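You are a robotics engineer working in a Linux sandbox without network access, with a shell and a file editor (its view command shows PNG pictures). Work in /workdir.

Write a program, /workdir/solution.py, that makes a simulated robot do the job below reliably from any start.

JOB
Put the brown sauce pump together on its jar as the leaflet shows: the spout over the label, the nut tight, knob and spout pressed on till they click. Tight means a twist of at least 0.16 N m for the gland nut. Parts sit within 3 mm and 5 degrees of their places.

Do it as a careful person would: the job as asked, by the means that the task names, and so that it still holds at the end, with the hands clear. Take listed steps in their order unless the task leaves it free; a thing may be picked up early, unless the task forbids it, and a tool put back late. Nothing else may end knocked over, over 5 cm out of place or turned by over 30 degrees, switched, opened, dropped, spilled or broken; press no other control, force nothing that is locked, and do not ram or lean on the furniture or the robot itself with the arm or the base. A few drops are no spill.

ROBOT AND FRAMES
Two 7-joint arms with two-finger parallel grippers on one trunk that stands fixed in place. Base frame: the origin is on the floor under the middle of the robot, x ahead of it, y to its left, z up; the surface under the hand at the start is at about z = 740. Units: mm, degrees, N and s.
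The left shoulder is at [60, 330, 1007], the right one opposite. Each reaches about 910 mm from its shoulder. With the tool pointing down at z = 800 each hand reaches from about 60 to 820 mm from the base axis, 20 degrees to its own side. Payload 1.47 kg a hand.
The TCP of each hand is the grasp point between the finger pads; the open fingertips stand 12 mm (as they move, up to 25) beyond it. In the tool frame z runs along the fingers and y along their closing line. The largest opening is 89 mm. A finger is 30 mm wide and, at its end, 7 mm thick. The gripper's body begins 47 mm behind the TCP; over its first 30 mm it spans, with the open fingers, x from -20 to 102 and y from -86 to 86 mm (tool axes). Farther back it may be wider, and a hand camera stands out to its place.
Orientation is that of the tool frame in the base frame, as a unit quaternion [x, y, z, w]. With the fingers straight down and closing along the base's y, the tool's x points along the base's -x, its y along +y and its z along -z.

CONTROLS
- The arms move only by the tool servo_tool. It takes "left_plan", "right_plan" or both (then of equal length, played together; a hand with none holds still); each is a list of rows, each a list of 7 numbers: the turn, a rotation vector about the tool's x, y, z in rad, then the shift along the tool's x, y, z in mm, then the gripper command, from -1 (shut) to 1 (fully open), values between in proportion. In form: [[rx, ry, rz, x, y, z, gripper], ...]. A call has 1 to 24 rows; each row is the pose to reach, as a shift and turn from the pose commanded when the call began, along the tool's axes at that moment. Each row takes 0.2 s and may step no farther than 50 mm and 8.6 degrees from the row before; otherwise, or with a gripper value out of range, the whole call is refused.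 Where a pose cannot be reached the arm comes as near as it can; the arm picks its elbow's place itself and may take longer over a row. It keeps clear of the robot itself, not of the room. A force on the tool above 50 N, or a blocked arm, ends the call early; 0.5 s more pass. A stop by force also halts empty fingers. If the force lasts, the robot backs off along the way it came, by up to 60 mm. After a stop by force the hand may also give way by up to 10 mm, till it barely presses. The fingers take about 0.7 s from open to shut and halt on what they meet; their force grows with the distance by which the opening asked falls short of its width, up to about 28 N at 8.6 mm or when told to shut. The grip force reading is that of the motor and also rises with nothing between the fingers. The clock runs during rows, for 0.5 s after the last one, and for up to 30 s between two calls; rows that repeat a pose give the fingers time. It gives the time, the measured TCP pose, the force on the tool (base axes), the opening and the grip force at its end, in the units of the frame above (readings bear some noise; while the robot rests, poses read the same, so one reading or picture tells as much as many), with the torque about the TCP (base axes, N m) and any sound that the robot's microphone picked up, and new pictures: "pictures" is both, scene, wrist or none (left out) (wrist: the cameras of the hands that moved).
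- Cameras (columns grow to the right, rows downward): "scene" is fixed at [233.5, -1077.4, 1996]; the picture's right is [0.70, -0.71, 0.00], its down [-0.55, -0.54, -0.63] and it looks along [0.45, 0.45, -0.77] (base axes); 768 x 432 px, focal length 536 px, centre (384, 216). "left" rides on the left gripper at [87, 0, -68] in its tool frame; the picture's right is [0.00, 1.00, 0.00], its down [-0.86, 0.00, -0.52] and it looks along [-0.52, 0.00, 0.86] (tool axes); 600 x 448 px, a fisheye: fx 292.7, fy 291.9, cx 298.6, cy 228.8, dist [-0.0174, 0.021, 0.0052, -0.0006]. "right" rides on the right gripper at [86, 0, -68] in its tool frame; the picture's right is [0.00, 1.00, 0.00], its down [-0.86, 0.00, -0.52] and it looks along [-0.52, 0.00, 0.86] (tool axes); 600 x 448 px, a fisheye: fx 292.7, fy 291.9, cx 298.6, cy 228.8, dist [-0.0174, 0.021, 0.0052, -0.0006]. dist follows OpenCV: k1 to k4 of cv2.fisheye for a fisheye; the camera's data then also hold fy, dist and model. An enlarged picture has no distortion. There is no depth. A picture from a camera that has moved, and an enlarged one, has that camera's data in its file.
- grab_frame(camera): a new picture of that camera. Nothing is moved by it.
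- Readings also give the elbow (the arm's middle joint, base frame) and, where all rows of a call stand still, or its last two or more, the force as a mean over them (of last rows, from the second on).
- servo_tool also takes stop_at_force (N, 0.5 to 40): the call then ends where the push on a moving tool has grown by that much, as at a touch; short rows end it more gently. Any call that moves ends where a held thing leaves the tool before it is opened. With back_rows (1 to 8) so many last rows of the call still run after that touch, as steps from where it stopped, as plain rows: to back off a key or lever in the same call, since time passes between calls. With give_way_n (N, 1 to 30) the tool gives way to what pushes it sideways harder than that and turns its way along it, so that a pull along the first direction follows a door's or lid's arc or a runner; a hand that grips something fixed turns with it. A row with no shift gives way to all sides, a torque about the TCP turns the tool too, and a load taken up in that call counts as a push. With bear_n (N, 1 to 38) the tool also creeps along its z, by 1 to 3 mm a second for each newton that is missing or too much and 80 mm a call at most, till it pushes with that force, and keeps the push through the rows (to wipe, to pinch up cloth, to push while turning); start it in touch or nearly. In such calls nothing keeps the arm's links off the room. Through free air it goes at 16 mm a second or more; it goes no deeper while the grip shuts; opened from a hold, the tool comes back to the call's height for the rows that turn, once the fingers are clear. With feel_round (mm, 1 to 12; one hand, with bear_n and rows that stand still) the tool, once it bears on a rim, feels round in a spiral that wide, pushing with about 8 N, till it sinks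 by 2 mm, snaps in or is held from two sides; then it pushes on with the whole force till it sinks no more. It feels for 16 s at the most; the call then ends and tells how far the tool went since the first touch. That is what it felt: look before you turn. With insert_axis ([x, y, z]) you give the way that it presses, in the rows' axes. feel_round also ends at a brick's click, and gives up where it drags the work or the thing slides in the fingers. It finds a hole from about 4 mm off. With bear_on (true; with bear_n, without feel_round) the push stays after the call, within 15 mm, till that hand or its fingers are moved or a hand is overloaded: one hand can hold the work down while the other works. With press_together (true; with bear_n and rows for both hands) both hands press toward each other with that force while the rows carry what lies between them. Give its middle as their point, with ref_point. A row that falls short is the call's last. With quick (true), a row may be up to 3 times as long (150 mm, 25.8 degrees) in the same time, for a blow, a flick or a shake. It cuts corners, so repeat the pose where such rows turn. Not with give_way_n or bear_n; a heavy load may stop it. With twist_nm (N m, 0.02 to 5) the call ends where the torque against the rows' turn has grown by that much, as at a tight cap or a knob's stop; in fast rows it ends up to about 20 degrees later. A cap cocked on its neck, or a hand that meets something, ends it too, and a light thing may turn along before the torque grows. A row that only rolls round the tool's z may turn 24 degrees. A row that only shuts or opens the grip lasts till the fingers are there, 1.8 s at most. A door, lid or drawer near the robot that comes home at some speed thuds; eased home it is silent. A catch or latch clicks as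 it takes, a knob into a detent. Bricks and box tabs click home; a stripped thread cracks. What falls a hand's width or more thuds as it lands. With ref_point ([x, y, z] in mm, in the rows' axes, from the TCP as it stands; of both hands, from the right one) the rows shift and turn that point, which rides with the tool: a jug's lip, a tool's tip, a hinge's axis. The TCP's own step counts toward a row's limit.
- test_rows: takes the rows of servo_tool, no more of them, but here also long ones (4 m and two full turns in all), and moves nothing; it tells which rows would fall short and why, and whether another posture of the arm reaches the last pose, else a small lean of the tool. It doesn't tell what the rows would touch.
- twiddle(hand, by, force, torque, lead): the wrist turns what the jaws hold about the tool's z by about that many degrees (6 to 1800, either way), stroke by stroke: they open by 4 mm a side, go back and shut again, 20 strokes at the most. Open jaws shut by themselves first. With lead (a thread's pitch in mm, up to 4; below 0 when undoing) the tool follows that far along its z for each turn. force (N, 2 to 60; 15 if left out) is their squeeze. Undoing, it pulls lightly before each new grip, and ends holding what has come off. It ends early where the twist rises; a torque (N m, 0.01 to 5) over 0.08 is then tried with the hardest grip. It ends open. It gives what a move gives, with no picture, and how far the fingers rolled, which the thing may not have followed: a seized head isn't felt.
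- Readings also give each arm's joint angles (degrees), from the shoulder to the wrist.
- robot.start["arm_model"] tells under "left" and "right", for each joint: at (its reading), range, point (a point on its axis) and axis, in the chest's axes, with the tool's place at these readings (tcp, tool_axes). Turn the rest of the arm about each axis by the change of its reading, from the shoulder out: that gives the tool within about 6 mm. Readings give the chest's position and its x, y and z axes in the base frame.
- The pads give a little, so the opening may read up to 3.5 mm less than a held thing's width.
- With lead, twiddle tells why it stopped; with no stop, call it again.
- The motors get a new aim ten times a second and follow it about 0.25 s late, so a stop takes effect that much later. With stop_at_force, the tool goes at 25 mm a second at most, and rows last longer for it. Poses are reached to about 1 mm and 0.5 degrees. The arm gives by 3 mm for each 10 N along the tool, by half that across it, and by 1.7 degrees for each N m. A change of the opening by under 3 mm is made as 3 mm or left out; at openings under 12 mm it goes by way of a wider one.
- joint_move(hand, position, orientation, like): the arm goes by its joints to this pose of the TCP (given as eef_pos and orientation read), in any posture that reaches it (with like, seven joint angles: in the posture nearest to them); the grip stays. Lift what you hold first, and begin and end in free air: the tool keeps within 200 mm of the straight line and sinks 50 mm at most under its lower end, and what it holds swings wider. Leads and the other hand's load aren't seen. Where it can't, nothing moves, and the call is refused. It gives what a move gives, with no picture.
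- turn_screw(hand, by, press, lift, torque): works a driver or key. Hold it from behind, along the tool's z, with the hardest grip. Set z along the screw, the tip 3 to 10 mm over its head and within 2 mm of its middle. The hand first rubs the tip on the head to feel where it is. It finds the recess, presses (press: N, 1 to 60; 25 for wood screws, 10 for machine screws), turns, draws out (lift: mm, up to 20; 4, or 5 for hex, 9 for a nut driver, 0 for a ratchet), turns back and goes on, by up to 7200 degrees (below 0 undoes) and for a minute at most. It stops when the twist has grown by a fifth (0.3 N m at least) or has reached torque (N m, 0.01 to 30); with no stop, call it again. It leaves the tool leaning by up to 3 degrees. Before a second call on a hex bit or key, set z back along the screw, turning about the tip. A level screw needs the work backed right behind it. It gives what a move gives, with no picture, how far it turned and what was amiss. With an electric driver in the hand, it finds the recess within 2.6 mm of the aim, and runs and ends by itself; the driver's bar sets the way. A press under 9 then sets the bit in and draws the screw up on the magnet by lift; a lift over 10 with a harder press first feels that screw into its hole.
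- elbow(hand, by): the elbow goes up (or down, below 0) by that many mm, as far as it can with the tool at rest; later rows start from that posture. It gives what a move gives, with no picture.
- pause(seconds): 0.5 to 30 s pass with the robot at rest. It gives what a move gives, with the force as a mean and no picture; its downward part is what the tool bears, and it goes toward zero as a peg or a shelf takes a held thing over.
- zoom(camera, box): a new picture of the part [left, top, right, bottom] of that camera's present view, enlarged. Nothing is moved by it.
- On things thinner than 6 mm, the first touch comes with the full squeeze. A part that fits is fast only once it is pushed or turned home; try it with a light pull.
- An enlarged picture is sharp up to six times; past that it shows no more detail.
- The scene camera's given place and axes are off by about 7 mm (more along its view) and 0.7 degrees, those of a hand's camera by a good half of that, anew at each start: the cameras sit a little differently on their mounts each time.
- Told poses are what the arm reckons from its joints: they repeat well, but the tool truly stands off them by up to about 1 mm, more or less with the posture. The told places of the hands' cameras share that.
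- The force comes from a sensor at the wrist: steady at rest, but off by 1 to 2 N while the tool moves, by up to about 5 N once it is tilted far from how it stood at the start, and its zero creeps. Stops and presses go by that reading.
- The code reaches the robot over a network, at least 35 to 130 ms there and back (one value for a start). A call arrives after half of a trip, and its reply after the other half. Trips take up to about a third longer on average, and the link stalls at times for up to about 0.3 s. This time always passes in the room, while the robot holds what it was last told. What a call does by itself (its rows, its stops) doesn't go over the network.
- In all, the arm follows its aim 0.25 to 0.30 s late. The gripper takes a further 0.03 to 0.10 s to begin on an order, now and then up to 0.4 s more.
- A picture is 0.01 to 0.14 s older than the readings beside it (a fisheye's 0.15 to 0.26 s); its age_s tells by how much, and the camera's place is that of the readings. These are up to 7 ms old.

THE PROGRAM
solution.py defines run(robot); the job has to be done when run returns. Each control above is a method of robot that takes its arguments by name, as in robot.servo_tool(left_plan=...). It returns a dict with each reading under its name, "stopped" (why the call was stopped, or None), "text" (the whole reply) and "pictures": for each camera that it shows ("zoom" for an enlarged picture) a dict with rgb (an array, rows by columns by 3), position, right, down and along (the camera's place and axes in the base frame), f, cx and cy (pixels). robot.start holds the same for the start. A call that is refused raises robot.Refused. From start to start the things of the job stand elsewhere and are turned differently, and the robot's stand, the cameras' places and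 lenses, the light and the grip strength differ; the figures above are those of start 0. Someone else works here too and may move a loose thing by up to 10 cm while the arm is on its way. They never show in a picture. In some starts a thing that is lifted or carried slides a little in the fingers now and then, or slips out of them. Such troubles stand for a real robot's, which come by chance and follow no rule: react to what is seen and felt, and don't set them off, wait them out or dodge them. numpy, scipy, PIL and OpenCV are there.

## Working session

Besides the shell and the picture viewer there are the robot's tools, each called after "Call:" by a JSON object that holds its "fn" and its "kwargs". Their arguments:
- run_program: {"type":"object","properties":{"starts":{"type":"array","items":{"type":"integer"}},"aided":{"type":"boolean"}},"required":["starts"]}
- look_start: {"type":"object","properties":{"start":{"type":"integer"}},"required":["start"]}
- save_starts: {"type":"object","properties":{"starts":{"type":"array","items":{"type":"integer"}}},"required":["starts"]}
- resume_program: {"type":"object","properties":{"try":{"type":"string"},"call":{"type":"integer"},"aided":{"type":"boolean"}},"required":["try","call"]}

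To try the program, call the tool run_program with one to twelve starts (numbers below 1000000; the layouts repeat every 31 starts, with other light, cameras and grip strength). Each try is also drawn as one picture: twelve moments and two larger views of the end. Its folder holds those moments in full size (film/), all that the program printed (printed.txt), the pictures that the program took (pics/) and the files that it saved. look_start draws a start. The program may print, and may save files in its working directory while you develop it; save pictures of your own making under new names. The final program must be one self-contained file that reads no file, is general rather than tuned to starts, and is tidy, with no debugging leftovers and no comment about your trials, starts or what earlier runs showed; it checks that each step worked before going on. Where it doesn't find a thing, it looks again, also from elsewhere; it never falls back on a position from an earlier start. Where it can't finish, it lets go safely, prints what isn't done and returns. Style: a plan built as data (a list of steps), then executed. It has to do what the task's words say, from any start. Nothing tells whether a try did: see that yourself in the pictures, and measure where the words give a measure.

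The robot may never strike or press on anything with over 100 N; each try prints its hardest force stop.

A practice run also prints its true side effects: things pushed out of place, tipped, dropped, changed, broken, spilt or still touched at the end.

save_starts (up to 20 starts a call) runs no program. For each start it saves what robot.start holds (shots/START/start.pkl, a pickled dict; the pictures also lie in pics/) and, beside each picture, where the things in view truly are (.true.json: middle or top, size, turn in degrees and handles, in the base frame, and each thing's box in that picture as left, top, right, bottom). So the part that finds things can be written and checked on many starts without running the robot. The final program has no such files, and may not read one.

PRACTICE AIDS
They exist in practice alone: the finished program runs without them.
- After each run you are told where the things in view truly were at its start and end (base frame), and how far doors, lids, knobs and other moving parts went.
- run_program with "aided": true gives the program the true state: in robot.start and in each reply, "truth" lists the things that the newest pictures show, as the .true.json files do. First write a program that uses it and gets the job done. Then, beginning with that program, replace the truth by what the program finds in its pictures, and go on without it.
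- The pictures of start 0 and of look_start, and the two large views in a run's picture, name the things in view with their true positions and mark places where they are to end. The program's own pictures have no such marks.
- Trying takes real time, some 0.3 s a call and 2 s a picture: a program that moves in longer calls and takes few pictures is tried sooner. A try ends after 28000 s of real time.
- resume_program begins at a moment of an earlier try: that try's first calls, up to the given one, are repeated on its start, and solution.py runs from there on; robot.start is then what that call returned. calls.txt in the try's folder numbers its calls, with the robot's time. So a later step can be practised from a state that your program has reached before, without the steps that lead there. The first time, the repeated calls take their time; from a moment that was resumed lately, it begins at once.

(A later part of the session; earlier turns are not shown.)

Call:
{"fn": "run_program", "kwargs": {"starts": [15,64,62,65,67], "aided": true}}

```text
start 15: the program ran to its end; ended at 1410 s after 1055 calls; force stops 1, the hardest at 66 N; side effects: none; picture: runs/036_start15/film.png
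truly, at the start (base frame, mm): brown sauce jar middle [678.0, 33.0, 787.0], turned 9.0 degrees; sauce pump lid middle [720.0, 316.0, 774.0], turned -75.0 degrees; barrel seal middle [591.0, -148.0, 765.0], turned -91.0 degrees; pump barrel middle [540.0, 416.0, 797.0], turned 77.0 degrees; valve ball middle [598.0, 252.0, 774.0], turned -75.0 degrees; pump spring middle [688.0, -275.0, 790.0], turned -91.0 degrees; pump plunger middle [778.0, -277.0, 795.0], turned -91.0 degrees; rod guide middle [589.0, -218.0, 768.0], turned -91.0 degrees; gland nut middle [665.0, -170.0, 780.0], turned -91.0 degrees; plunger knob middle [592.0, -286.0, 774.0], turned -91.0 degrees; pump spout middle [754.0, -167.0, 784.0], turned -91.0 degrees; blue peg board middle [689.0, -220.0, 761.0], turned -91.0 degrees
truly, at the end (base frame, mm): brown sauce jar middle [395.0, 34.0, 787.0], turned -90.0 degrees; sauce pump lid middle [395.0, 35.0, 841.0], turned -90.0 degrees; pump barrel middle [417.0, 35.0, 815.0], turned 64.0 degrees; valve ball middle [417.0, 35.0, 770.0], turned -168.0 degrees; pump plunger middle [417.0, 36.0, 873.0], turned -91.0 degrees; rod guide middle [417.0, 36.0, 874.0], turned -20.0 degrees; gland nut middle [417.0, 35.0, 867.0], turned -149.0 degrees; plunger knob middle [417.0, 36.0, 925.0], turned -91.0 degrees; pump spout middle [323.0, 36.0, 878.0], turned -90.0 degrees; blue drying board middle [672.0, 323.0, 754.0], turned -75.0 degrees
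lay the lid on the jar: the lid does not go in
lay the lid on the jar: the lid does not go in
hang the barrel in the seal: the left arm was stopped: stopped in row 7 (left hand): the force on the tool passed its limit at 66 N (the readings are from after the stop); the commanded pose is now the measured one
slide the guide down the rod: row 1 steps farther than a row can; nothing moved
The pump is put together.

start 64: the program ran to its end; ended at 2370 s after 1080 calls; force stops 0; side effects: none; picture: runs/036_start64/film.png
truly, at the start (base frame, mm): brown sauce jar middle [648.0, 131.0, 787.0], turned 171.0 degrees; sauce pump lid middle [674.0, 333.0, 774.0], turned -91.0 degrees; barrel seal middle [521.0, -121.0, 765.0], turned -87.0 degrees; pump barrel middle [502.0, 480.0, 797.0], turned 62.0 degrees; valve ball middle [538.0, 306.0, 774.0], turned -91.0 degrees; pump spring middle [628.0, -241.0, 790.0], turned -87.0 degrees; pump plunger middle [718.0, -236.0, 795.0], turned -87.0 degrees; rod guide middle [525.0, -191.0, 768.0], turned -87.0 degrees; gland nut middle [597.0, -137.0, 780.0], turned -87.0 degrees; plunger knob middle [534.0, -259.0, 774.0], turned -87.0 degrees; pump spout middle [685.0, -127.0, 784.0], turned -87.0 degrees; blue peg board middle [625.0, -186.0, 761.0], turned -87.0 degrees; blue drying board middle [629.0, 354.0, 754.0], turned -91.0 degrees
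truly, at the end (base frame, mm): brown sauce jar middle [395.0, 35.0, 787.0], turned -90.0 degrees; sauce pump lid middle [396.0, 37.0, 841.0], turned -91.0 degrees; pump plunger middle [418.0, 37.0, 873.0], turned -90.0 degrees; gland nut middle [418.0, 36.0, 867.0], turned -90.0 degrees; plunger knob middle [418.0, 37.0, 925.0], turned -114.0 degrees; blue drying board middle [629.0, 354.0, 754.0], turned -91.0 degrees; blue peg board middle [625.0, -186.0, 761.0], turned -87.0 degrees
put the seal in the neck: the fingers missed the seal
press the knob on: the knob has slipped out of the fingers
press the spout in: the spout has slipped out of the fingers
press the spout in: the spout does not sit in the fingers as it was taken
press the spout in: the spout is not to be seen
press the spout in: the spout is not to be seen
Not done: press the spout in; take the hands away

start 62: the program ran to its end; ended at 1253 s after 768 calls; force stops 1, the hardest at 50 N; side effects: none; picture: runs/036_start62/film.png
truly, at the start (base frame, mm): brown sauce jar middle [571.0, 136.0, 787.0], turned 135.0 degrees; sauce pump lid middle [646.0, 371.0, 774.0], turned -92.0 degrees; barrel seal middle [467.0, -86.0, 765.0], turned -76.0 degrees; pump barrel middle [447.0, 404.0, 797.0], turned 165.0 degrees; valve ball middle [511.0, 345.0, 774.0], turned -92.0 degrees; pump spring middle [594.0, -183.0, 790.0], turned -76.0 degrees; pump plunger middle [682.0, -161.0, 795.0], turned -76.0 degrees; rod guide middle [484.0, -154.0, 768.0], turned -76.0 degrees; gland nut middle [545.0, -87.0, 780.0], turned -76.0 degrees; plunger knob middle [505.0, -219.0, 774.0], turned -76.0 degrees; pump spout middle [630.0, -61.0, 784.0], turned -76.0 degrees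; blue drying board middle [602.0, 393.0, 754.0], turned -92.0 degrees
truly, at the end (base frame, mm): brown sauce jar middle [395.0, 46.0, 787.0], turned -89.0 degrees; sauce pump lid middle [396.0, 47.0, 841.0], turned -89.0 degrees; pump plunger middle [417.0, 48.0, 873.0], turned -75.0 degrees; rod guide middle [417.0, 48.0, 874.0], turned -110.0 degrees; gland nut middle [418.0, 47.0, 867.0], turned 47.0 degrees; plunger knob middle [417.0, 48.0, 925.0], turned -76.0 degrees; pump spout middle [324.0, 46.0, 878.0], turned -88.0 degrees; blue drying board middle [602.0, 392.0, 754.0], turned -92.0 degrees
put the seal in the neck: the fingers missed the seal
put the spring in the barrel: the spring has slipped out of the fingers
The pump is put together.

start 65: the program ran to its end; ended at 1509 s after 998 calls; force stops 0; side effects: none; picture: runs/036_start65/film.png
truly, at the start (base frame, mm): brown sauce jar middle [671.0, 82.0, 787.0], turned -102.0 degrees; sauce pump lid middle [705.0, 330.0, 774.0], turned -90.0 degrees; barrel seal middle [516.0, -92.0, 765.0], turned -93.0 degrees; pump barrel middle [467.0, 352.0, 797.0], turned -116.0 degrees; valve ball middle [570.0, 300.0, 774.0], turned -90.0 degrees; pump spring middle [610.0, -221.0, 790.0], turned -93.0 degrees; pump plunger middle [700.0, -225.0, 795.0], turned -93.0 degrees; rod guide middle [513.0, -162.0, 768.0], turned -93.0 degrees; gland nut middle [590.0, -115.0, 780.0], turned -93.0 degrees; plunger knob middle [515.0, -230.0, 774.0], turned -93.0 degrees; pump spout middle [679.0, -114.0, 784.0], turned -93.0 degrees; blue drying board middle [660.0, 350.0, 754.0], turned -90.0 degrees; blue peg board middle [613.0, -166.0, 761.0], turned -93.0 degrees
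truly, at the end (base frame, mm): brown sauce jar middle [392.0, 36.0, 787.0], turned -91.0 degrees; sauce pump lid middle [393.0, 37.0, 841.0], turned -91.0 degrees; pump plunger middle [415.0, 37.0, 873.0], turned -89.0 degrees; rod guide middle [415.0, 38.0, 874.0], turned -93.0 degrees; gland nut middle [415.0, 37.0, 867.0], turned -90.0 degrees; plunger knob middle [415.0, 37.0, 925.0], turned -146.0 degrees; pump spout middle [321.0, 38.0, 878.0], turned -91.0 degrees; blue drying board middle [660.0, 350.0, 754.0], turned -90.0 degrees; blue peg board middle [613.0, -166.0, 761.0], turned -93.0 degrees
press the knob on: the knob does not go in
press the knob on: the knob does not go in
The pump is put together.

start 67: the program ran to its end; ended at 1407 s after 785 calls; force stops 0; side effects: none; picture: runs/036_start67/film.png
truly, at the start (base frame, mm): brown sauce jar middle [649.0, -72.0, 787.0], turned 88.0 degrees; sauce pump lid middle [717.0, 170.0, 774.0], turned -71.0 degrees; barrel seal middle [564.0, -215.0, 765.0], turned -84.0 degrees; pump barrel middle [502.0, 249.0, 797.0], turned -52.0 degrees; valve ball middle [598.0, 99.0, 774.0], turned -71.0 degrees; pump spring middle [677.0, -328.0, 790.0], turned -84.0 degrees; pump plunger middle [766.0, -319.0, 795.0], turned -84.0 degrees; rod guide middle [571.0, -285.0, 768.0], turned -84.0 degrees; gland nut middle [641.0, -227.0, 780.0], turned -84.0 degrees; plunger knob middle [584.0, -352.0, 774.0], turned -84.0 degrees; pump spout middle [728.0, -212.0, 784.0], turned -84.0 degrees; blue peg board middle [671.0, -274.0, 761.0], turned -84.0 degrees; blue drying board middle [668.0, 175.0, 754.0], turned -71.0 degrees
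truly, at the end (base frame, mm): brown sauce jar middle [395.0, 36.0, 787.0], turned -90.0 degrees; sauce pump lid middle [396.0, 37.0, 841.0], turned -90.0 degrees; pump plunger middle [418.0, 37.0, 873.0], turned -81.0 degrees; rod guide middle [418.0, 37.0, 874.0], turned -87.0 degrees; gland nut middle [418.0, 37.0, 867.0], turned 8.0 degrees; plunger knob middle [418.0, 37.0, 925.0], turned -95.0 degrees; pump spout middle [324.0, 37.0, 878.0], turned -90.0 degrees; blue peg board middle [671.0, -274.0, 761.0], turned -84.0 degrees
set the nut on the neck: the gland nut has slipped out of the fingers
The pump is put together.
```

```bash
cd /workdir; python3 dev/sm.py 036 | grep -v "lies_in_barrel.*True\|stops so far: 1, the hardest at .. N'\]$\|stops so far: 1, the hardest at .. N', 'heard" | sed 's/examine v[0-9]* /ex /; s/ at \[[^]]*\]//; s/ [0-9]*s$//' | cut -c1-190
```

```text
##### 036_start15
[360 #304] !! SETBACK the lid does not go in
[370 #310] lay the lid on the jar | held v15 0.54 tilt 0
[536 #497] !! SETBACK the lid does not go in
[589 #530]    ex lid -> OK [380. 243.8 754. ] tilt 0 sup 0.74 n 1942 TRUE [380.0, 244.0, 754.0] tilt 0
[635 #560]    side_grip right yaw -241 hold [ 0. 0. 22.] lean 0 -> 75
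[674 #573] !! FLIPPED seal
[713 #597]    ex seal -> OK [371. -99.7 745.2] tilt 0 sup 0.98 n 781 TRUE [371.0, -100.0, 745.0] tilt 0
[777 #637] hang the barrel in the seal | .  {} p [377.2, 309.7, 868.4] F [0.2, -0.3, -0.8]  w 24.8 | stopped in row 7 (left hand): the force on the tool passed its limit at 66 N (the reading
[777 #637] !! SETBACK the left arm was stopped: stopped in row 7 (left hand): the force on the tool passed its limit at 66 N (the readings are from after the stop); the commanded po
[815 #657] hang the barrel in the seal | .  {'stop_at_force': 4} p [417.5, 34.8, 888.7] F [-0.3, 0.0, 0.1]  w 24.8 | stopped in row 8 (left hand): the force on the tool changed by as much as
[849 #682] drop the ball in the barrel | held v38 0.69 tilt 4
[978 #782]    side_grip right yaw -91 hold [ 6. 0. 19.4] lean -28 -> 75
[1009 #796] Traceback (most recent call last):
[1039 #819] slide the guide down the rod | .  {'stop_at_force': 3} p [413.4, 37.7, 954.0] F [0.1, 0.2, 0.1]  w 25.6 | stopped in row 5 (right hand): the force on the tool changed by as much 
[1047 #828] slide the guide down the rod | .  {'stop_at_force': 3} p [413.1, 37.6, 953.7] F [0.4, 0.2, 0.4]  w 25.6 | stopped in row 6 (right hand): the force on the tool changed by as much 
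[1062 #841] slide the guide down the rod | .  {'stop_at_force': 3} p [413.6, 37.7, 903.6] F [0.5, -0.2, 0.6]  w 25.6 | stopped in row 6 (right hand): the force on the tool changed by as much
[1065 #844] slide the guide down the rod | .  {'stop_at_force': 3} p [412.4, 38.2, 903.6] F [0.4, 0.0, 0.2]  w 25.6 | stopped in row 6 (right hand): the force on the tool changed by as much 
[1071 #850] slide the guide down the rod | .  {'stop_at_force': 3} p [413.8, 37.1, 902.8] F [0.5, -0.1, 0.2]  w 25.6 | stopped in row 6 (right hand): the force on the tool changed by as much
[1079 #859] slide the guide down the rod | .  {'stop_at_force': 3} p [412.4, 37.2, 903.8] F [0.2, 0.3, 0.7]  w 25.6 | stopped in row 6 (right hand): the force on the tool changed by as much 
[1087 #868] slide the guide down the rod | .  {'stop_at_force': 3} p [412.9, 38.5, 903.6] F [0.7, 0.4, -0.3]  w 25.6 | stopped in row 5 (right hand): the force on the tool changed by as much
[1094 #876] slide the guide down the rod | .  {'stop_at_force': 3} p [413.3, 37.0, 903.5] F [0.2, 0.2, -0.3]  w 25.6 | stopped in row 6 (right hand): the force on the tool changed by as much
[1102 #885] slide the guide down the rod | .  {'stop_at_force': 3} p [413.9, 38.0, 903.1] F [0.4, -0.3, 0.1]  w 25.6 | stopped in row 6 (right hand): the force on the tool changed by as much
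[1110 #894] slide the guide down the rod | .  {'stop_at_force': 3} p [412.4, 37.9, 903.6] F [0.5, 0.0, 0.5]  w 25.6 | stopped in row 5 (right hand): the force on the tool changed by as much 
[1119 #903] slide the guide down the rod | .  {'stop_at_force': 3} p [414.1, 37.1, 899.0] F [0.3, -0.1, -0.3]  w 25.6 | stopped in row 8 (right hand): the force on the tool changed by as muc
[1120 #904] slide the guide down the rod | .  {'stop_at_force': 4} p [414.1, 37.2, 898.7] F [0.1, 0.0, 0.0]  w 25.6 | stopped in row 2 (right hand): the force on the tool changed by as much 
[1176 #940] set the nut on the neck | .  {'stop_at_force': 4} p [417.6, 35.5, 900.1] F [0.2, 0.0, -0.6]  w 48.4 | stopped in row 10 (right hand): the force on the tool changed by as much as 
[1391 #1040] press the spout in | .  {'stop_at_force': 4} p [352.0, 35.7, 920.4] F [-0.1, -0.1, 0.3]  w 10.0 | stopped in row 2 (right hand): the force on the tool changed by as much as was 
[1410 #1054] END
   touches seal:1
##### 036_start62
[216 #148]    side_grip right yaw -225 hold [ 0. 0. 22.] lean 0 -> 75
[258 #167] !! FLIPPED seal
[296 #191]    ex seal -> OK [ 341.6 -154.6 745.2] tilt 0 sup 0.99 n 782 TRUE [341.0, -155.0, 745.0] tilt 0
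[309 #196] put the seal in the neck | .  {} p [343.2, -156.4, 783.9] F [0.8, -2.1, 10.0]  w 11.5 | stopped in row 1 (right hand): the force on the tool passed its limit at 50 N (the readings
[311 #197] !! SETBACK the fingers missed the seal
[347 #223]    ex seal -> OK [ 340.3 -162.4 745.2] tilt 0 sup 0.98 n 804 TRUE [340.0, -162.0, 745.0] tilt 0
[426 #273] hang the barrel in the seal | .  {'stop_at_force': 3} p [416.5, 47.1, 987.7] F [-0.2, -0.2, 0.1]  w 25.2 | stopped in row 5 (left hand): the force on the tool changed by as much a
[438 #278] hang the barrel in the seal | .  {'stop_at_force': 4} p [415.8, 47.4, 889.2] F [0.4, -0.1, 0.1]  w 25.2 | stopped in row 8 (left hand): the force on the tool changed by as much as
[472 #302] drop the ball in the barrel | held v34 0.47 tilt 6
[506 #332] put the spring in the barrel | .  {} p [593.9, -183.2, 856.4] F [-0.1, 0.3, 0.2]  w 0.0 | stopped in row 4 (right hand): the held thing left the tool; the commanded pose is now th
[533 #349]    lies_in_barrel spring False [79, 87, 48, 39]
[546 #361]    ex spring -> OK [ 594.5 -182.9 789.5] tilt 0 sup 0.83 n 628 TRUE [595.0, -183.0, 790.0] tilt 0
[590 #390] put the spring in the barrel | .  {'stop_at_force': 3} p [416.3, 47.6, 939.3] F [-0.6, 0.2, 0.4]  w 17.6 | stopped in row 5 (right hand): the force on the tool changed by as much 
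[656 #442]    side_grip right yaw -91 hold [ 6. 0. 19.4] lean -28 -> 75
[687 #453] slide the guide down the rod | .  {'stop_at_force': 8} p [339.3, -220.0, 771.0] F [-1.2, 1.8, -0.7]  w 24.4 | stopped in row 16 (right hand): the force on the tool changed by as m
[690 #455] !! FLIPPED rod guide
[726 #478]    ex rod guide -> none [ 340. -195.9 772.2] tilt 102 sup 0.03 n 659 TRUE [360.0, -148.0, 752.0] tilt 90
[749 #493]    ex rod guide -> OK [ 360.1 -148.1 751.9] tilt 89 sup 0.85 n 604 TRUE [360.0, -148.0, 752.0] tilt 90
[749 #493]    side_grip right yaw -167 hold [-0. -0. 18.4] lean -14 -> 75
[788 #508] slide the guide down the rod | .  {'stop_at_force': 3} p [339.5, -160.3, 770.2] F [-1.2, 0.0, 2.1]  w 23.5 | stopped in row 7 (right hand): the force on the tool changed by as muc
[826 #533]    ex rod guide -> OK [ 347.1 -160. 751.6] tilt 90 sup 0.87 n 602 TRUE [347.0, -160.0, 752.0] tilt 90
[826 #533]    side_grip right yaw -0 hold [ 0. 0. 20.4] lean -21 -> 69
[868 #550] slide the guide down the rod | .  {'stop_at_force': 3} p [340.1, -220.1, 762.8] F [-0.8, 1.7, 0.0]  w 24.1 | stopped in row 5 (right hand): the force on the tool changed by as muc
[910 #576]    ex rod guide -> OK [ 340.5 -201.1 747.8] tilt 0 sup 0.99 n 471 TRUE [340.0, -201.0, 748.0] tilt 0
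[1025 #648] set the nut on the neck | .  {'stop_at_force': 4} p [416.7, 46.7, 903.0] F [-0.3, 0.0, 0.8]  w 50.1 | stopped in row 10 (right hand): the force on the tool changed by as much as 
[1234 #754] press the spout in | .  {'stop_at_force': 4} p [352.7, 46.2, 920.3] F [-0.7, -0.1, 0.1]  w 10.1 | stopped in row 2 (right hand): the force on the tool changed by as much as was a
[1253 #768] END
   touches 
##### 036_start64
[218 #144]    side_grip right yaw -237 hold [ 0. 0. 22.] lean 0 -> 75
[257 #158] !! FLIPPED seal
[292 #181]    ex seal -> OK [343.6 -94. 745.2] tilt 0 sup 0.98 n 779 TRUE [343.0, -94.0, 745.0] tilt 0
[306 #186] !! SETBACK the fingers missed the seal
[351 #213]    ex seal -> OK [344.5 -92.8 745.2] tilt 0 sup 0.99 n 778 TRUE [344.0, -93.0, 745.0] tilt 0
[480 #295] drop the ball in the barrel | held v34 0.67 tilt 4
[822 #487]    side_grip right yaw -267 hold [ 0. -0. 14.6] lean -28 -> 75
[848 #499] press the knob on | .  {} p [429.3, -192.8, 822.0] F [0.1, 1.0, -1.1]  w 0.0 | stopped in row 20 (right hand): the held thing left the tool; the commanded pose is now the measured
[898 #530]    ex knob -> OK [ 421.9 -180.4 755. ] tilt 63 sup 0.90 n 433 TRUE [422.0, -180.0, 756.0] tilt 62
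[898 #530]    side_grip right yaw -49 hold [ 0. 0. 14.6] lean 0 -> 63
[974 #564]    ex knob -> OK [ 340.5 -116.5 753.7] tilt 1 sup 0.92 n 356 TRUE [340.0, -117.0, 754.0] tilt 0
[1062 #621] press the spout in | .  {} p [657.2, -105.5, 858.8] F [1.1, 0.8, -0.5]  w 0.0 | stopped in row 6 (right hand): the held thing left the tool; the commanded pose is now the measure
[1121 #652]    ex spout -> OK [ 676.4 -123.8 768.4] tilt 96 sup 0.64 n 993 TRUE [675.0, -124.0, 768.0] tilt 96
[1121 #652]    side_grip right yaw -129 hold [ 0. 0. 19.3] lean 0 -> 0
[1210 #689]    ex spout -> OK [580.7 99.8 748.4] tilt 96 sup 0.74 n 943 TRUE [580.0, 100.0, 748.0] tilt 96
[1210 #689]    side_grip left yaw 33 hold [11. -0. 21.] lean -28 -> 68
[1252 #698] press the spout in | held v86 0.13 tilt 4
[1252 #698] !! SETBACK the spout does not sit in the fingers as it was taken
[1322 #733]    ex spout -> none [305.4 193.8 773.5] tilt 3 sup 0.03 n 779 TRUE [160.0, -89.0, 54.0] tilt 96
[1356 #748]    ex spout -> none [192.6 48.7 743.4] tilt 100 sup 0.24 n 1007 TRUE [160.0, -89.0, 54.0] tilt 96
[1406 #764]    ex spout -> none [201.3 59.1 742.6] tilt 91 sup 0.21 n 958 TRUE [160.0, -89.0, 54.0] tilt 96
[1469 #783]    ex spout -> none [466.4 62.4 834.6] tilt 84 sup 0.21 n 513 TRUE [160.0, -89.0, 54.0] tilt 96
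[1532 #800]    ex spout -> none [192.3 -41.4 736.7] tilt 82 sup 0.27 n 964 TRUE [160.0, -89.0, 54.0] tilt 96
[1567 #813]    ex spout -> none [192.4 -23.3 735.1] tilt 81 sup 0.24 n 942 TRUE [160.0, -89.0, 54.0] tilt 96
[1656 #829] press the spout in | .  {} p [217.6, 345.5, 927.9] F [0.1, 0.9, 0.3]  w 88.3 | ["left hand out of reach, approached as far as the arm can: row 8 (row 8: the arm would meet the ro
[1672 #842]    ex spout -> none [264.6 3.5 751.9] tilt 91 sup 0.09 n 1051 TRUE [160.0, -89.0, 54.0] tilt 96
[1703 #854]    ex spout -> none [344.8 11.2 755.9] tilt 90 sup 0.36 n 97 TRUE [160.0, -89.0, 54.0] tilt 96
[1746 #866]    ex spout -> none [432.5 25.8 746.8] tilt 93 sup 0.47 n 59 TRUE [160.0, -89.0, 54.0] tilt 96
[1781 #873] press the spout in | .  {} p [197.3, -318.7, 969.0] F [0.6, 0.3, -1.1]  w 88.3 | ["right hand out of reach, approached as far as the arm can: row 13 (row 13: the arm would meet t
[1796 #885]    ex spout -> none [468.3 26.8 747.8] tilt 100 sup 0.26 n 407 TRUE [160.0, -89.0, 54.0] tilt 96
[1838 #897]    ex spout -> none [299.9 54.6 741.2] tilt 98 sup 0.11 n 872 TRUE [160.0, -89.0, 54.0] tilt 96
[1838 #897] !! SETBACK the spout is not to be seen
[1892 #924]    ex spout -> none [307.2 194.9 776.8] tilt 2 sup 0.05 n 681 TRUE ?
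[1926 #939]    ex spout -> none [200.8 67.5 746.9] tilt 98 sup 0.22 n 979 TRUE [160.0, -89.0, 54.0] tilt 96
[1974 #955]    ex spout -> none [192.1 67.2 735.9] tilt 82 sup 0.24 n 967 TRUE [160.0, -89.0, 54.0] tilt 96
[2004 #959] press the spout in | .  {} p [213.8, 318.4, 942.8] F [0.1, 0.5, 0.6]  w 88.3 | ["left hand out of reach, approached as far as the arm can: row 8 (row 8: the arm would meet the ro
[2050 #978]    ex spout -> none [192.1 -39.8 735.7] tilt 82 sup 0.27 n 964 TRUE [160.0, -89.0, 54.0] tilt 96
[2138 #1005]    ex spout -> none [267.8 -73.4 733.8] tilt 86 sup 0.11 n 951 TRUE ?
[2165 #1017]    ex spout -> none [470.4 21. 743. ] tilt 107 sup 0.24 n 349 TRUE ?
[2205 #1030]    ex spout -> none [444.7 49.5 749.4] tilt 89 sup 0.46 n 83 TRUE ?
[2242 #1038] press the spout in | .  {} p [196.4, -324.0, 978.9] F [0.3, 0.0, -1.0]  w 88.3 | ["right hand out of reach, approached as far as the arm can: row 13 (row 13: the arm would meet 
[2258 #1050]    ex spout -> none [471. 35.4 738.4] tilt 103 sup 0.26 n 458 TRUE ?
[2302 #1063]    ex spout -> none [192.2 78.5 735.8] tilt 82 sup 0.24 n 966 TRUE [160.0, -89.0, 54.0] tilt 96
[2334 #1076]    ex spout -> none [345.3 11. 745.3] tilt 89 sup 0.39 n 82 TRUE ?
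[2334 #1076] !! SETBACK the spout is not to be seen
[2370 #1080] END
   touches knob:1
##### 036_start65
[173 #110]    side_grip right yaw -243 hold [ 0. 0. 22.] lean 0 -> 75
[217 #129] !! FLIPPED seal
[256 #153]    ex seal -> OK [341.3 -98.3 745.2] tilt 0 sup 0.98 n 781 TRUE [341.0, -98.0, 745.0] tilt 0
[380 #233] drop the ball in the barrel | held v27 0.65 tilt 5
[706 #420]    side_grip right yaw -273 hold [-0. -0. 14.6] lean -28 -> 75
[761 #441] !! FLIPPED knob
[803 #465]    ex knob -> OK [354.7 -98.2 755.4] tilt 66 sup 0.81 n 500 TRUE [355.0, -98.0, 756.0] tilt 65
[803 #465]    side_grip right yaw -266 hold [ 0. 0. 14.6] lean 0 -> 66
[895 #503]    ex knob -> OK [ 341. -116.7 753.8] tilt 0 sup 0.97 n 356 TRUE [341.0, -116.0, 754.0] tilt 0
[928 #513] press the knob on | held v64 0.75 tilt 5
[1105 #686] !! SETBACK the knob does not go in
[1112 #692] press the knob on | held v67 0.78 tilt 5
[1305 #880] !! SETBACK the knob does not go in
[1363 #913]    ex knob -> OK [ 340.4 -159.9 753.8] tilt 0 sup 0.98 n 356 TRUE [341.0, -159.0, 754.0] tilt 0
[1509 #998] END
   touches seal:1 guide:1
##### 036_start67
[197 #133]    side_grip right yaw -234 hold [ 0. 0. 22.] lean 0 -> 75
[234 #146] !! FLIPPED seal
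[271 #170]    ex seal -> OK [342.2 -97.6 745.2] tilt 0 sup 0.99 n 781 TRUE [342.0, -97.0, 745.0] tilt 0
[398 #252] drop the ball in the barrel | held v30 0.65 tilt 0
[601 #408]    side_grip right yaw -24 hold [ 0. -0. 13.2] lean -28 -> 75
[670 #446]    ex gland nut -> OK [344.5 -54.6 760. ] tilt 180 sup 0.74 n 1413 TRUE [344.0, -55.0, 760.0] tilt 180
[670 #446]    side_grip right yaw -270 hold [ 0. 0. 13.2] lean -28 -> 75
[777 #492]    ex gland nut -> OK [ 334.7 -116.6 764.8] tilt 90 sup 0.72 n 1108 TRUE [335.0, -117.0, 765.0] tilt 90
[777 #492]    side_grip right yaw -271 hold [ 0. -0. 13.2] lean 0 -> 0
[856 #532]    ex gland nut -> OK [ 336.4 -167.7 764.8] tilt 90 sup 0.72 n 1018 TRUE [336.0, -167.0, 765.0] tilt 90
[856 #532]    side_grip right yaw -30 hold [ 0. -0. 13.2] lean -21 -> 69
[940 #567]    ex gland nut -> OK [ 369.3 -113.1 760. ] tilt 0 sup 0.88 n 1187 TRUE [369.0, -113.0, 760.0] tilt 0
[1099 #624]    side_grip right yaw -264 hold [-0. -0. 14.6] lean -28 -> 75
[1150 #644] !! FLIPPED knob
[1190 #668]    ex knob -> OK [ 339.3 -107.6 758.8] tilt 97 sup 0.70 n 836 TRUE [339.0, -107.0, 759.0] tilt 99
[1190 #668]    side_grip right yaw -271 hold [-0. 0. 14.6] lean -28 -> 69
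[1281 #705]    ex knob -> OK [ 340. -116.4 754.3] tilt 1 sup 0.89 n 356 TRUE [340.0, -116.0, 754.0] tilt 0
[1313 #714] press the knob on | held v84 0.54 tilt 1
[1374 #757] press the spout in | held v89 0.91 tilt 4
[1407 #785] END
   touches seal:1 guide:2 guide:2 nut:3 knob:2
```

```bash
cd /workdir && ls dev runs | head -120 && wc -l dev/a_vision.py dev/b_hand.py dev/c_things.py dev/d_job.py dev/z_dev.py && cat dev/mk.py
```

```text
dev:
a_vision.py
a_vision_old.py
b_hand.py
c1.py
c2.py
c3.py
c_things.py
d_job.py
dbg.py
e1.py
e10.py
e11.py
e12.py
e13.py
e14.py
e15.py
e16.py
e17.py
e18.py
e19.py
e19a.py
e2.py
e20.py
e21.py
e3.py
e4.py
e5.py
e6.py
e7.py
e8.py
e9.py
ed.py
lib.py
lib0.py
lib1.py
mL.pkl
mR.pkl
mk.py
mk.sh
mont.py
p2.py
p3.py
p4.py
p5.py
p6.py
p7.py
parts0.py
parts1.py
q1.py
q2.py
q3.py
q4.py
q5.py
q6.py
q7.py
q8.py
r1.py
r2.py
rect.py
s1.py
s2.py
shapefit.py
sm.py
t1.py
t2.py
t3.py
t4.py
t5.py
t5b.py
t6.py
t7.py
t8.py
t9.py
v1.py
v2.py
z_dev.py

runs:
002_start0
003_start0
004_start0
005_start0
006_start0
007_start0
008_start0
009_start0
010_start0
011_start0
012_start0
013_start0
014_start0
015_start0
016_start0
017_start0
018_start0
019_start0
019_start10
019_start14
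019_start4
019_start5
019_start9
020_start0
022_start0
023_start0
024_start0
025_start1
025_start2
025_start3
025_start4
025_start5
025_start6
026_start1
026_start10
026_start11
026_start12
026_start13
026_start14
026_start19
026_start4
  435 dev/a_vision.py
  172 dev/b_hand.py
  134 dev/c_things.py
  760 dev/d_job.py
  130 dev/z_dev.py
 1631 total
"""mk.py [final] [upto=N] [resume=runs/xxx/stateNN.pkl] [attempts=N] [keep=0]"""
import sys,pickle
a=dict(x.split('=') if '=' in x else (x,'1') for x in sys.argv[1:]); D='/workdir/dev/'
s=''.join(open(D+f).read() for f in('a_vision.py','b_hand.py','c_things.py','d_job.py'))
if 'final' not in a:
    res=None
    if 'resume' in a:
        res=pickle.load(open(a['resume'],'rb')); res['step']=int(a['resume'][-6:-4]); print('resume at call',res['call'])
        conv=lambda v:{k:conv(x) for k,x in v.items()} if isinstance(v,dict) else [conv(x) for x in v] if isinstance(v,list) else v.tolist() if hasattr(v,'tolist') else v
        res=conv(res)
    s+=open(D+'dbg.py').read()+f"\nKEEP={a.get('keep',1)}; UPTO={a.get('upto',0)}; RESUME={res!r}\n"+(f"ATTEMPTS={a['attempts']}\n" if 'attempts' in a else '')+open(D+'z_dev.py').read()
    if 'tail' in a: s+='\n'+open(D+a['tail']).read()
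open('/workdir/solution.py','w').write(s); compile(s,'solution.py','exec')
```

```bash
cd /workdir && cat dev/b_hand.py
```

```text
# ---------------------------------------------------------------- hands

class Setback(Exception):
    """Something has not worked out; the step may be tried again."""


class Hand:
    """One arm with its gripper and camera."""

    FULL_OPENING = 89.0
    CARRYING_STEP = 10.0  # mm a row
    LEANS = (-28, 75)     # how far it may lean close above the table
    POSTURE = [20, -20, -15, 120, -5, 78, -150]
    GIVE = np.array([0.15, 0.15, 0.3])  # mm for each N, along the tool's axes

    def __init__(self, robot, name):
        self.robot, self.name = robot, name
        self.side = 1 if name == "left" else -1
        self.shoulder = np.array([60.0, 330.0 * self.side, 1007.0])
        self.doubt = np.array([1, 1, 4, 0.5, 0.5, 0])  # what a fit has to allow for till the camera's mount is measured
        self.lens = robot.start["pictures"][name]
        self.part = self.hold = None  # what it holds, and that thing's pose in the tool's frame
        self.read(robot.start, 1.0)
        self.opening = self.FULL_OPENING if self.width > 85 else 0.0 if self.squeeze > 10 else self.width
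        axes = np.stack([self.lens[k] for k in ("right", "down", "along")], 1)
        self.mount = self.pose.inverse() * Pose(self.lens["position"], Rotation.from_matrix(axes).as_matrix())

    def read(self, reply, trust):
        """Takes a reply's readings, and draws the reckoned commanded pose toward them by the share trust."""
        self.reply = reply
        self.pose = Pose(reply[self.name + "_eef_pos"], Rotation.from_quat(reply[self.name + "_orientation"]).as_matrix())
        self.force = np.array(reply[self.name + "_force"], float)
        self.torque = np.array(reply[self.name + "_wrist_torque"], float)
        self.twisted = abs(reply[self.name + "_joint angles"][2]) > 45  # the upper arm has crept round
        self.width, self.squeeze = reply[self.name + "_grip_width"], reply[self.name + "_grip_force"]
        unloaded = self.pose * Pose(-self.GIVE * (self.force @ self.pose.R))
        aim = getattr(self, "aim", unloaded)
        self.aim = aim.nudged(aim.step_to(unloaded) * (trust if aim.distance(unloaded) < 2.5 else 1.0))
        return reply

    def heard(self, *sounds):
        return any(sound in line for line in self.reply["text"].splitlines() if "heard" in line for sound in sounds)

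    def bearing(self, point):
        """The direction of a point from the shoulder."""
        return np.degrees(np.arctan2(point[1] - self.shoulder[1], point[0] - self.shoulder[0]))

    def easy_yaw(self, point):
        """A yaw that the wrist reaches over a point, with the camera on the robot's side of it."""
        return self.side * max(20.0, self.side * self.bearing(point) + 25.0)

    def above(self, point, height):
        return pointing_down([*point[:2], height], self.easy_yaw(point))

    def winding(self, pose):
        """How far the wrist is turned from the middle of its range at a pose."""
        return wrap(pose.yaw - self.bearing(pose.p) - 168.0 * self.side)

    def yaw_of(self, pose):
        """A pose's yaw, counted through the range that the wrist turns in."""
        return self.winding(pose) + self.bearing(pose.p) + 168.0 * self.side

    def reach_left(self, pose):
        """How much farther from the shoulder the tool could stand."""
        wrist = pose([0, 0, -247]) - self.shoulder
        return 76.0 + np.sqrt(max(645.0 ** 2 - wrist[2] ** 2, 0.0)) - np.hypot(*wrist[:2])

    def within_reach(self, pose):
        return pose.shifted(unit((self.shoulder - pose.p) * [1, 1, 0]) * max(0.0, 12.0 - self.reach_left(pose)))

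    def raised(self, pose, height):
        """The pose at this height or above, drawn in as far as the reach asks for."""
        return self.within_reach(pose.shifted(UP * max(height - pose.p[2], 0)))

    def outline(self, opening):
        """Points on the fingers, their links, the camera and the wrist, in the tool's frame."""
        tip = fingertip(opening)
        fingers = [(x, side * (opening / 2 + y), z) for x in (-15, 0, 15) for side in (1, -1)
                   for y, z in ((0, tip), (7, tip), (15, tip - 10), (22, -8), (41, -47))]
        body = [(x, y, z) for x, z in ((-20, -47), (20, -47), (60, -47), (102, -47), (-40, -110), (-45, -200)) for y in (-25, 0, 25)]
        return np.array(fingers + body)

    @property
    def points(self):
        """Points on the hand and on what it holds, in the tool's frame."""
        return np.vstack([self.outline(self.part.width), self.hold(self.part.points)]) if self.part else self.outline(0)

    def hang(self, pose):
        """How far the hand and what it holds reach below the TCP at a pose."""
        return -(self.points @ pose.R[2]).min()

    @property
    def emptied(self):
        """Whether the fingers have closed farther than the held thing allows."""
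        return bool(self.part) and self.width < self.part.width - 4

    def suits(self, part, hold):
        """Whether a part that is held so could be fitted. Held by its side, the spout faces the right way for one arm only."""
        return part is not SPOUT or self.side * hold.R[2, 0] > -0.5

    def play(self, poses, **options):
        """Sends poses as rows, with the present opening."""
        grip = float(np.clip(2 * self.opening / self.FULL_OPENING - 1, -1, 1))
        for first in range(0, len(poses), 24):
            steps = [self.aim.inverse() * pose for pose in poses[first:first + 24]]
            rows = [[*Rotation.from_matrix(s.R).as_rotvec().tolist(), *s.p.tolist(), grip] for s in steps]
            reply = self.robot.servo_tool(**{self.name + "_plan": rows}, **options)
            self.aim = poses[first + len(rows) - 1]
            self.read(reply, 1.0 if reply["stopped"] or "bear_n" in options or "give_way_n" in options else 0.35)
            if reply["stopped"]:
                break
            if "out of reach" in reply["text"] and self.aim.distance(poses[first + len(rows) - 1]) > 1:
                raise Setback(f"the {self.name} arm does not reach that far")
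        return reply

    def line(self, start, end, step, swing):
        """The poses along a straight line, turning the way that the wrist's range allows."""
        spin = self.yaw_of(end) - self.yaw_of(start)
        lean = Rotation.from_matrix((turn([0, 0, spin]) @ start.R).T @ end.R).as_rotvec(degrees=True)
        count = int(max(np.linalg.norm(end.p - start.p) / step, (abs(spin) + np.linalg.norm(lean)) / swing)) + 1
        return [Pose(start.p + (end.p - start.p) * t, turn([0, 0, spin * t]) @ start.R @ turn(lean * t))
                for t in np.arange(1, count + 1) / count]

    def move(self, *targets, step=40.0, swing=7.5, **options):
        """Goes through the targets; True if it got there. A stop that the options don't ask for is a setback."""
        if self.part:
            step, swing = min(step, self.CARRYING_STEP), min(swing, 5.0)
        poses = [pose for a, b in zip((self.aim, *targets), targets) for pose in self.line(a, b, step, swing)]
        stopped = self.play(poses, **options)["stopped"]
        if self.emptied:
            raise Setback(f"the {self.part.name} has slipped out of the fingers")
        if stopped and not options:
            raise Setback(f"the {self.name} arm was stopped: {stopped}")
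        return not stopped

    def shift(self, by, **options):
        return self.move(self.aim.shifted(by), **options)

    def settle(self, target, tolerance=0.35):
        """Goes to a pose and corrects till the readings agree with it."""
        self.move(target, step=10)
        for _ in range(6):
            if apart(self.pose.p, target.p) < tolerance:
                break
            self.move(target)

    def unwind(self, target):
        """Goes to a pose by the joints, into the posture from which the wrist turns freely."""
        self.read(self.robot.joint_move(hand=self.name, position=target.p.tolist(), like=self.POSTURE,
                                        orientation=Rotation.from_matrix(target.R).as_quat().tolist()), 1.0)

    def open_to(self, opening):
        self.opening = opening
        return self.play([self.aim])

    def rest(self, seconds=0.5):
        return self.read(self.robot.pause(seconds=seconds), 0.0)

    def look(self, point=None, radius=None):
        """A picture at rest: the whole view, or enlarged to show a ball of this radius round the point."""
        self.rest()
        if point is None:
            picture = self.robot.grab_frame(camera=self.name)["pictures"][self.name]
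        else:
            seen = (self.pose * self.mount).inverse()(point)
            half = int(np.clip(radius * self.lens["f"] / np.linalg.norm(seen), 50, 150))
            size = np.array(self.lens["rgb"].shape[1::-1])
            u, v = np.clip(project(self.lens, seen), half, size - half).astype(int).tolist()
            picture = self.robot.zoom(camera=self.name, box=[u - half, v - half, u + half, v + half])["pictures"]["zoom"]
        return View(picture, self.pose, self.mount, self.width)
```

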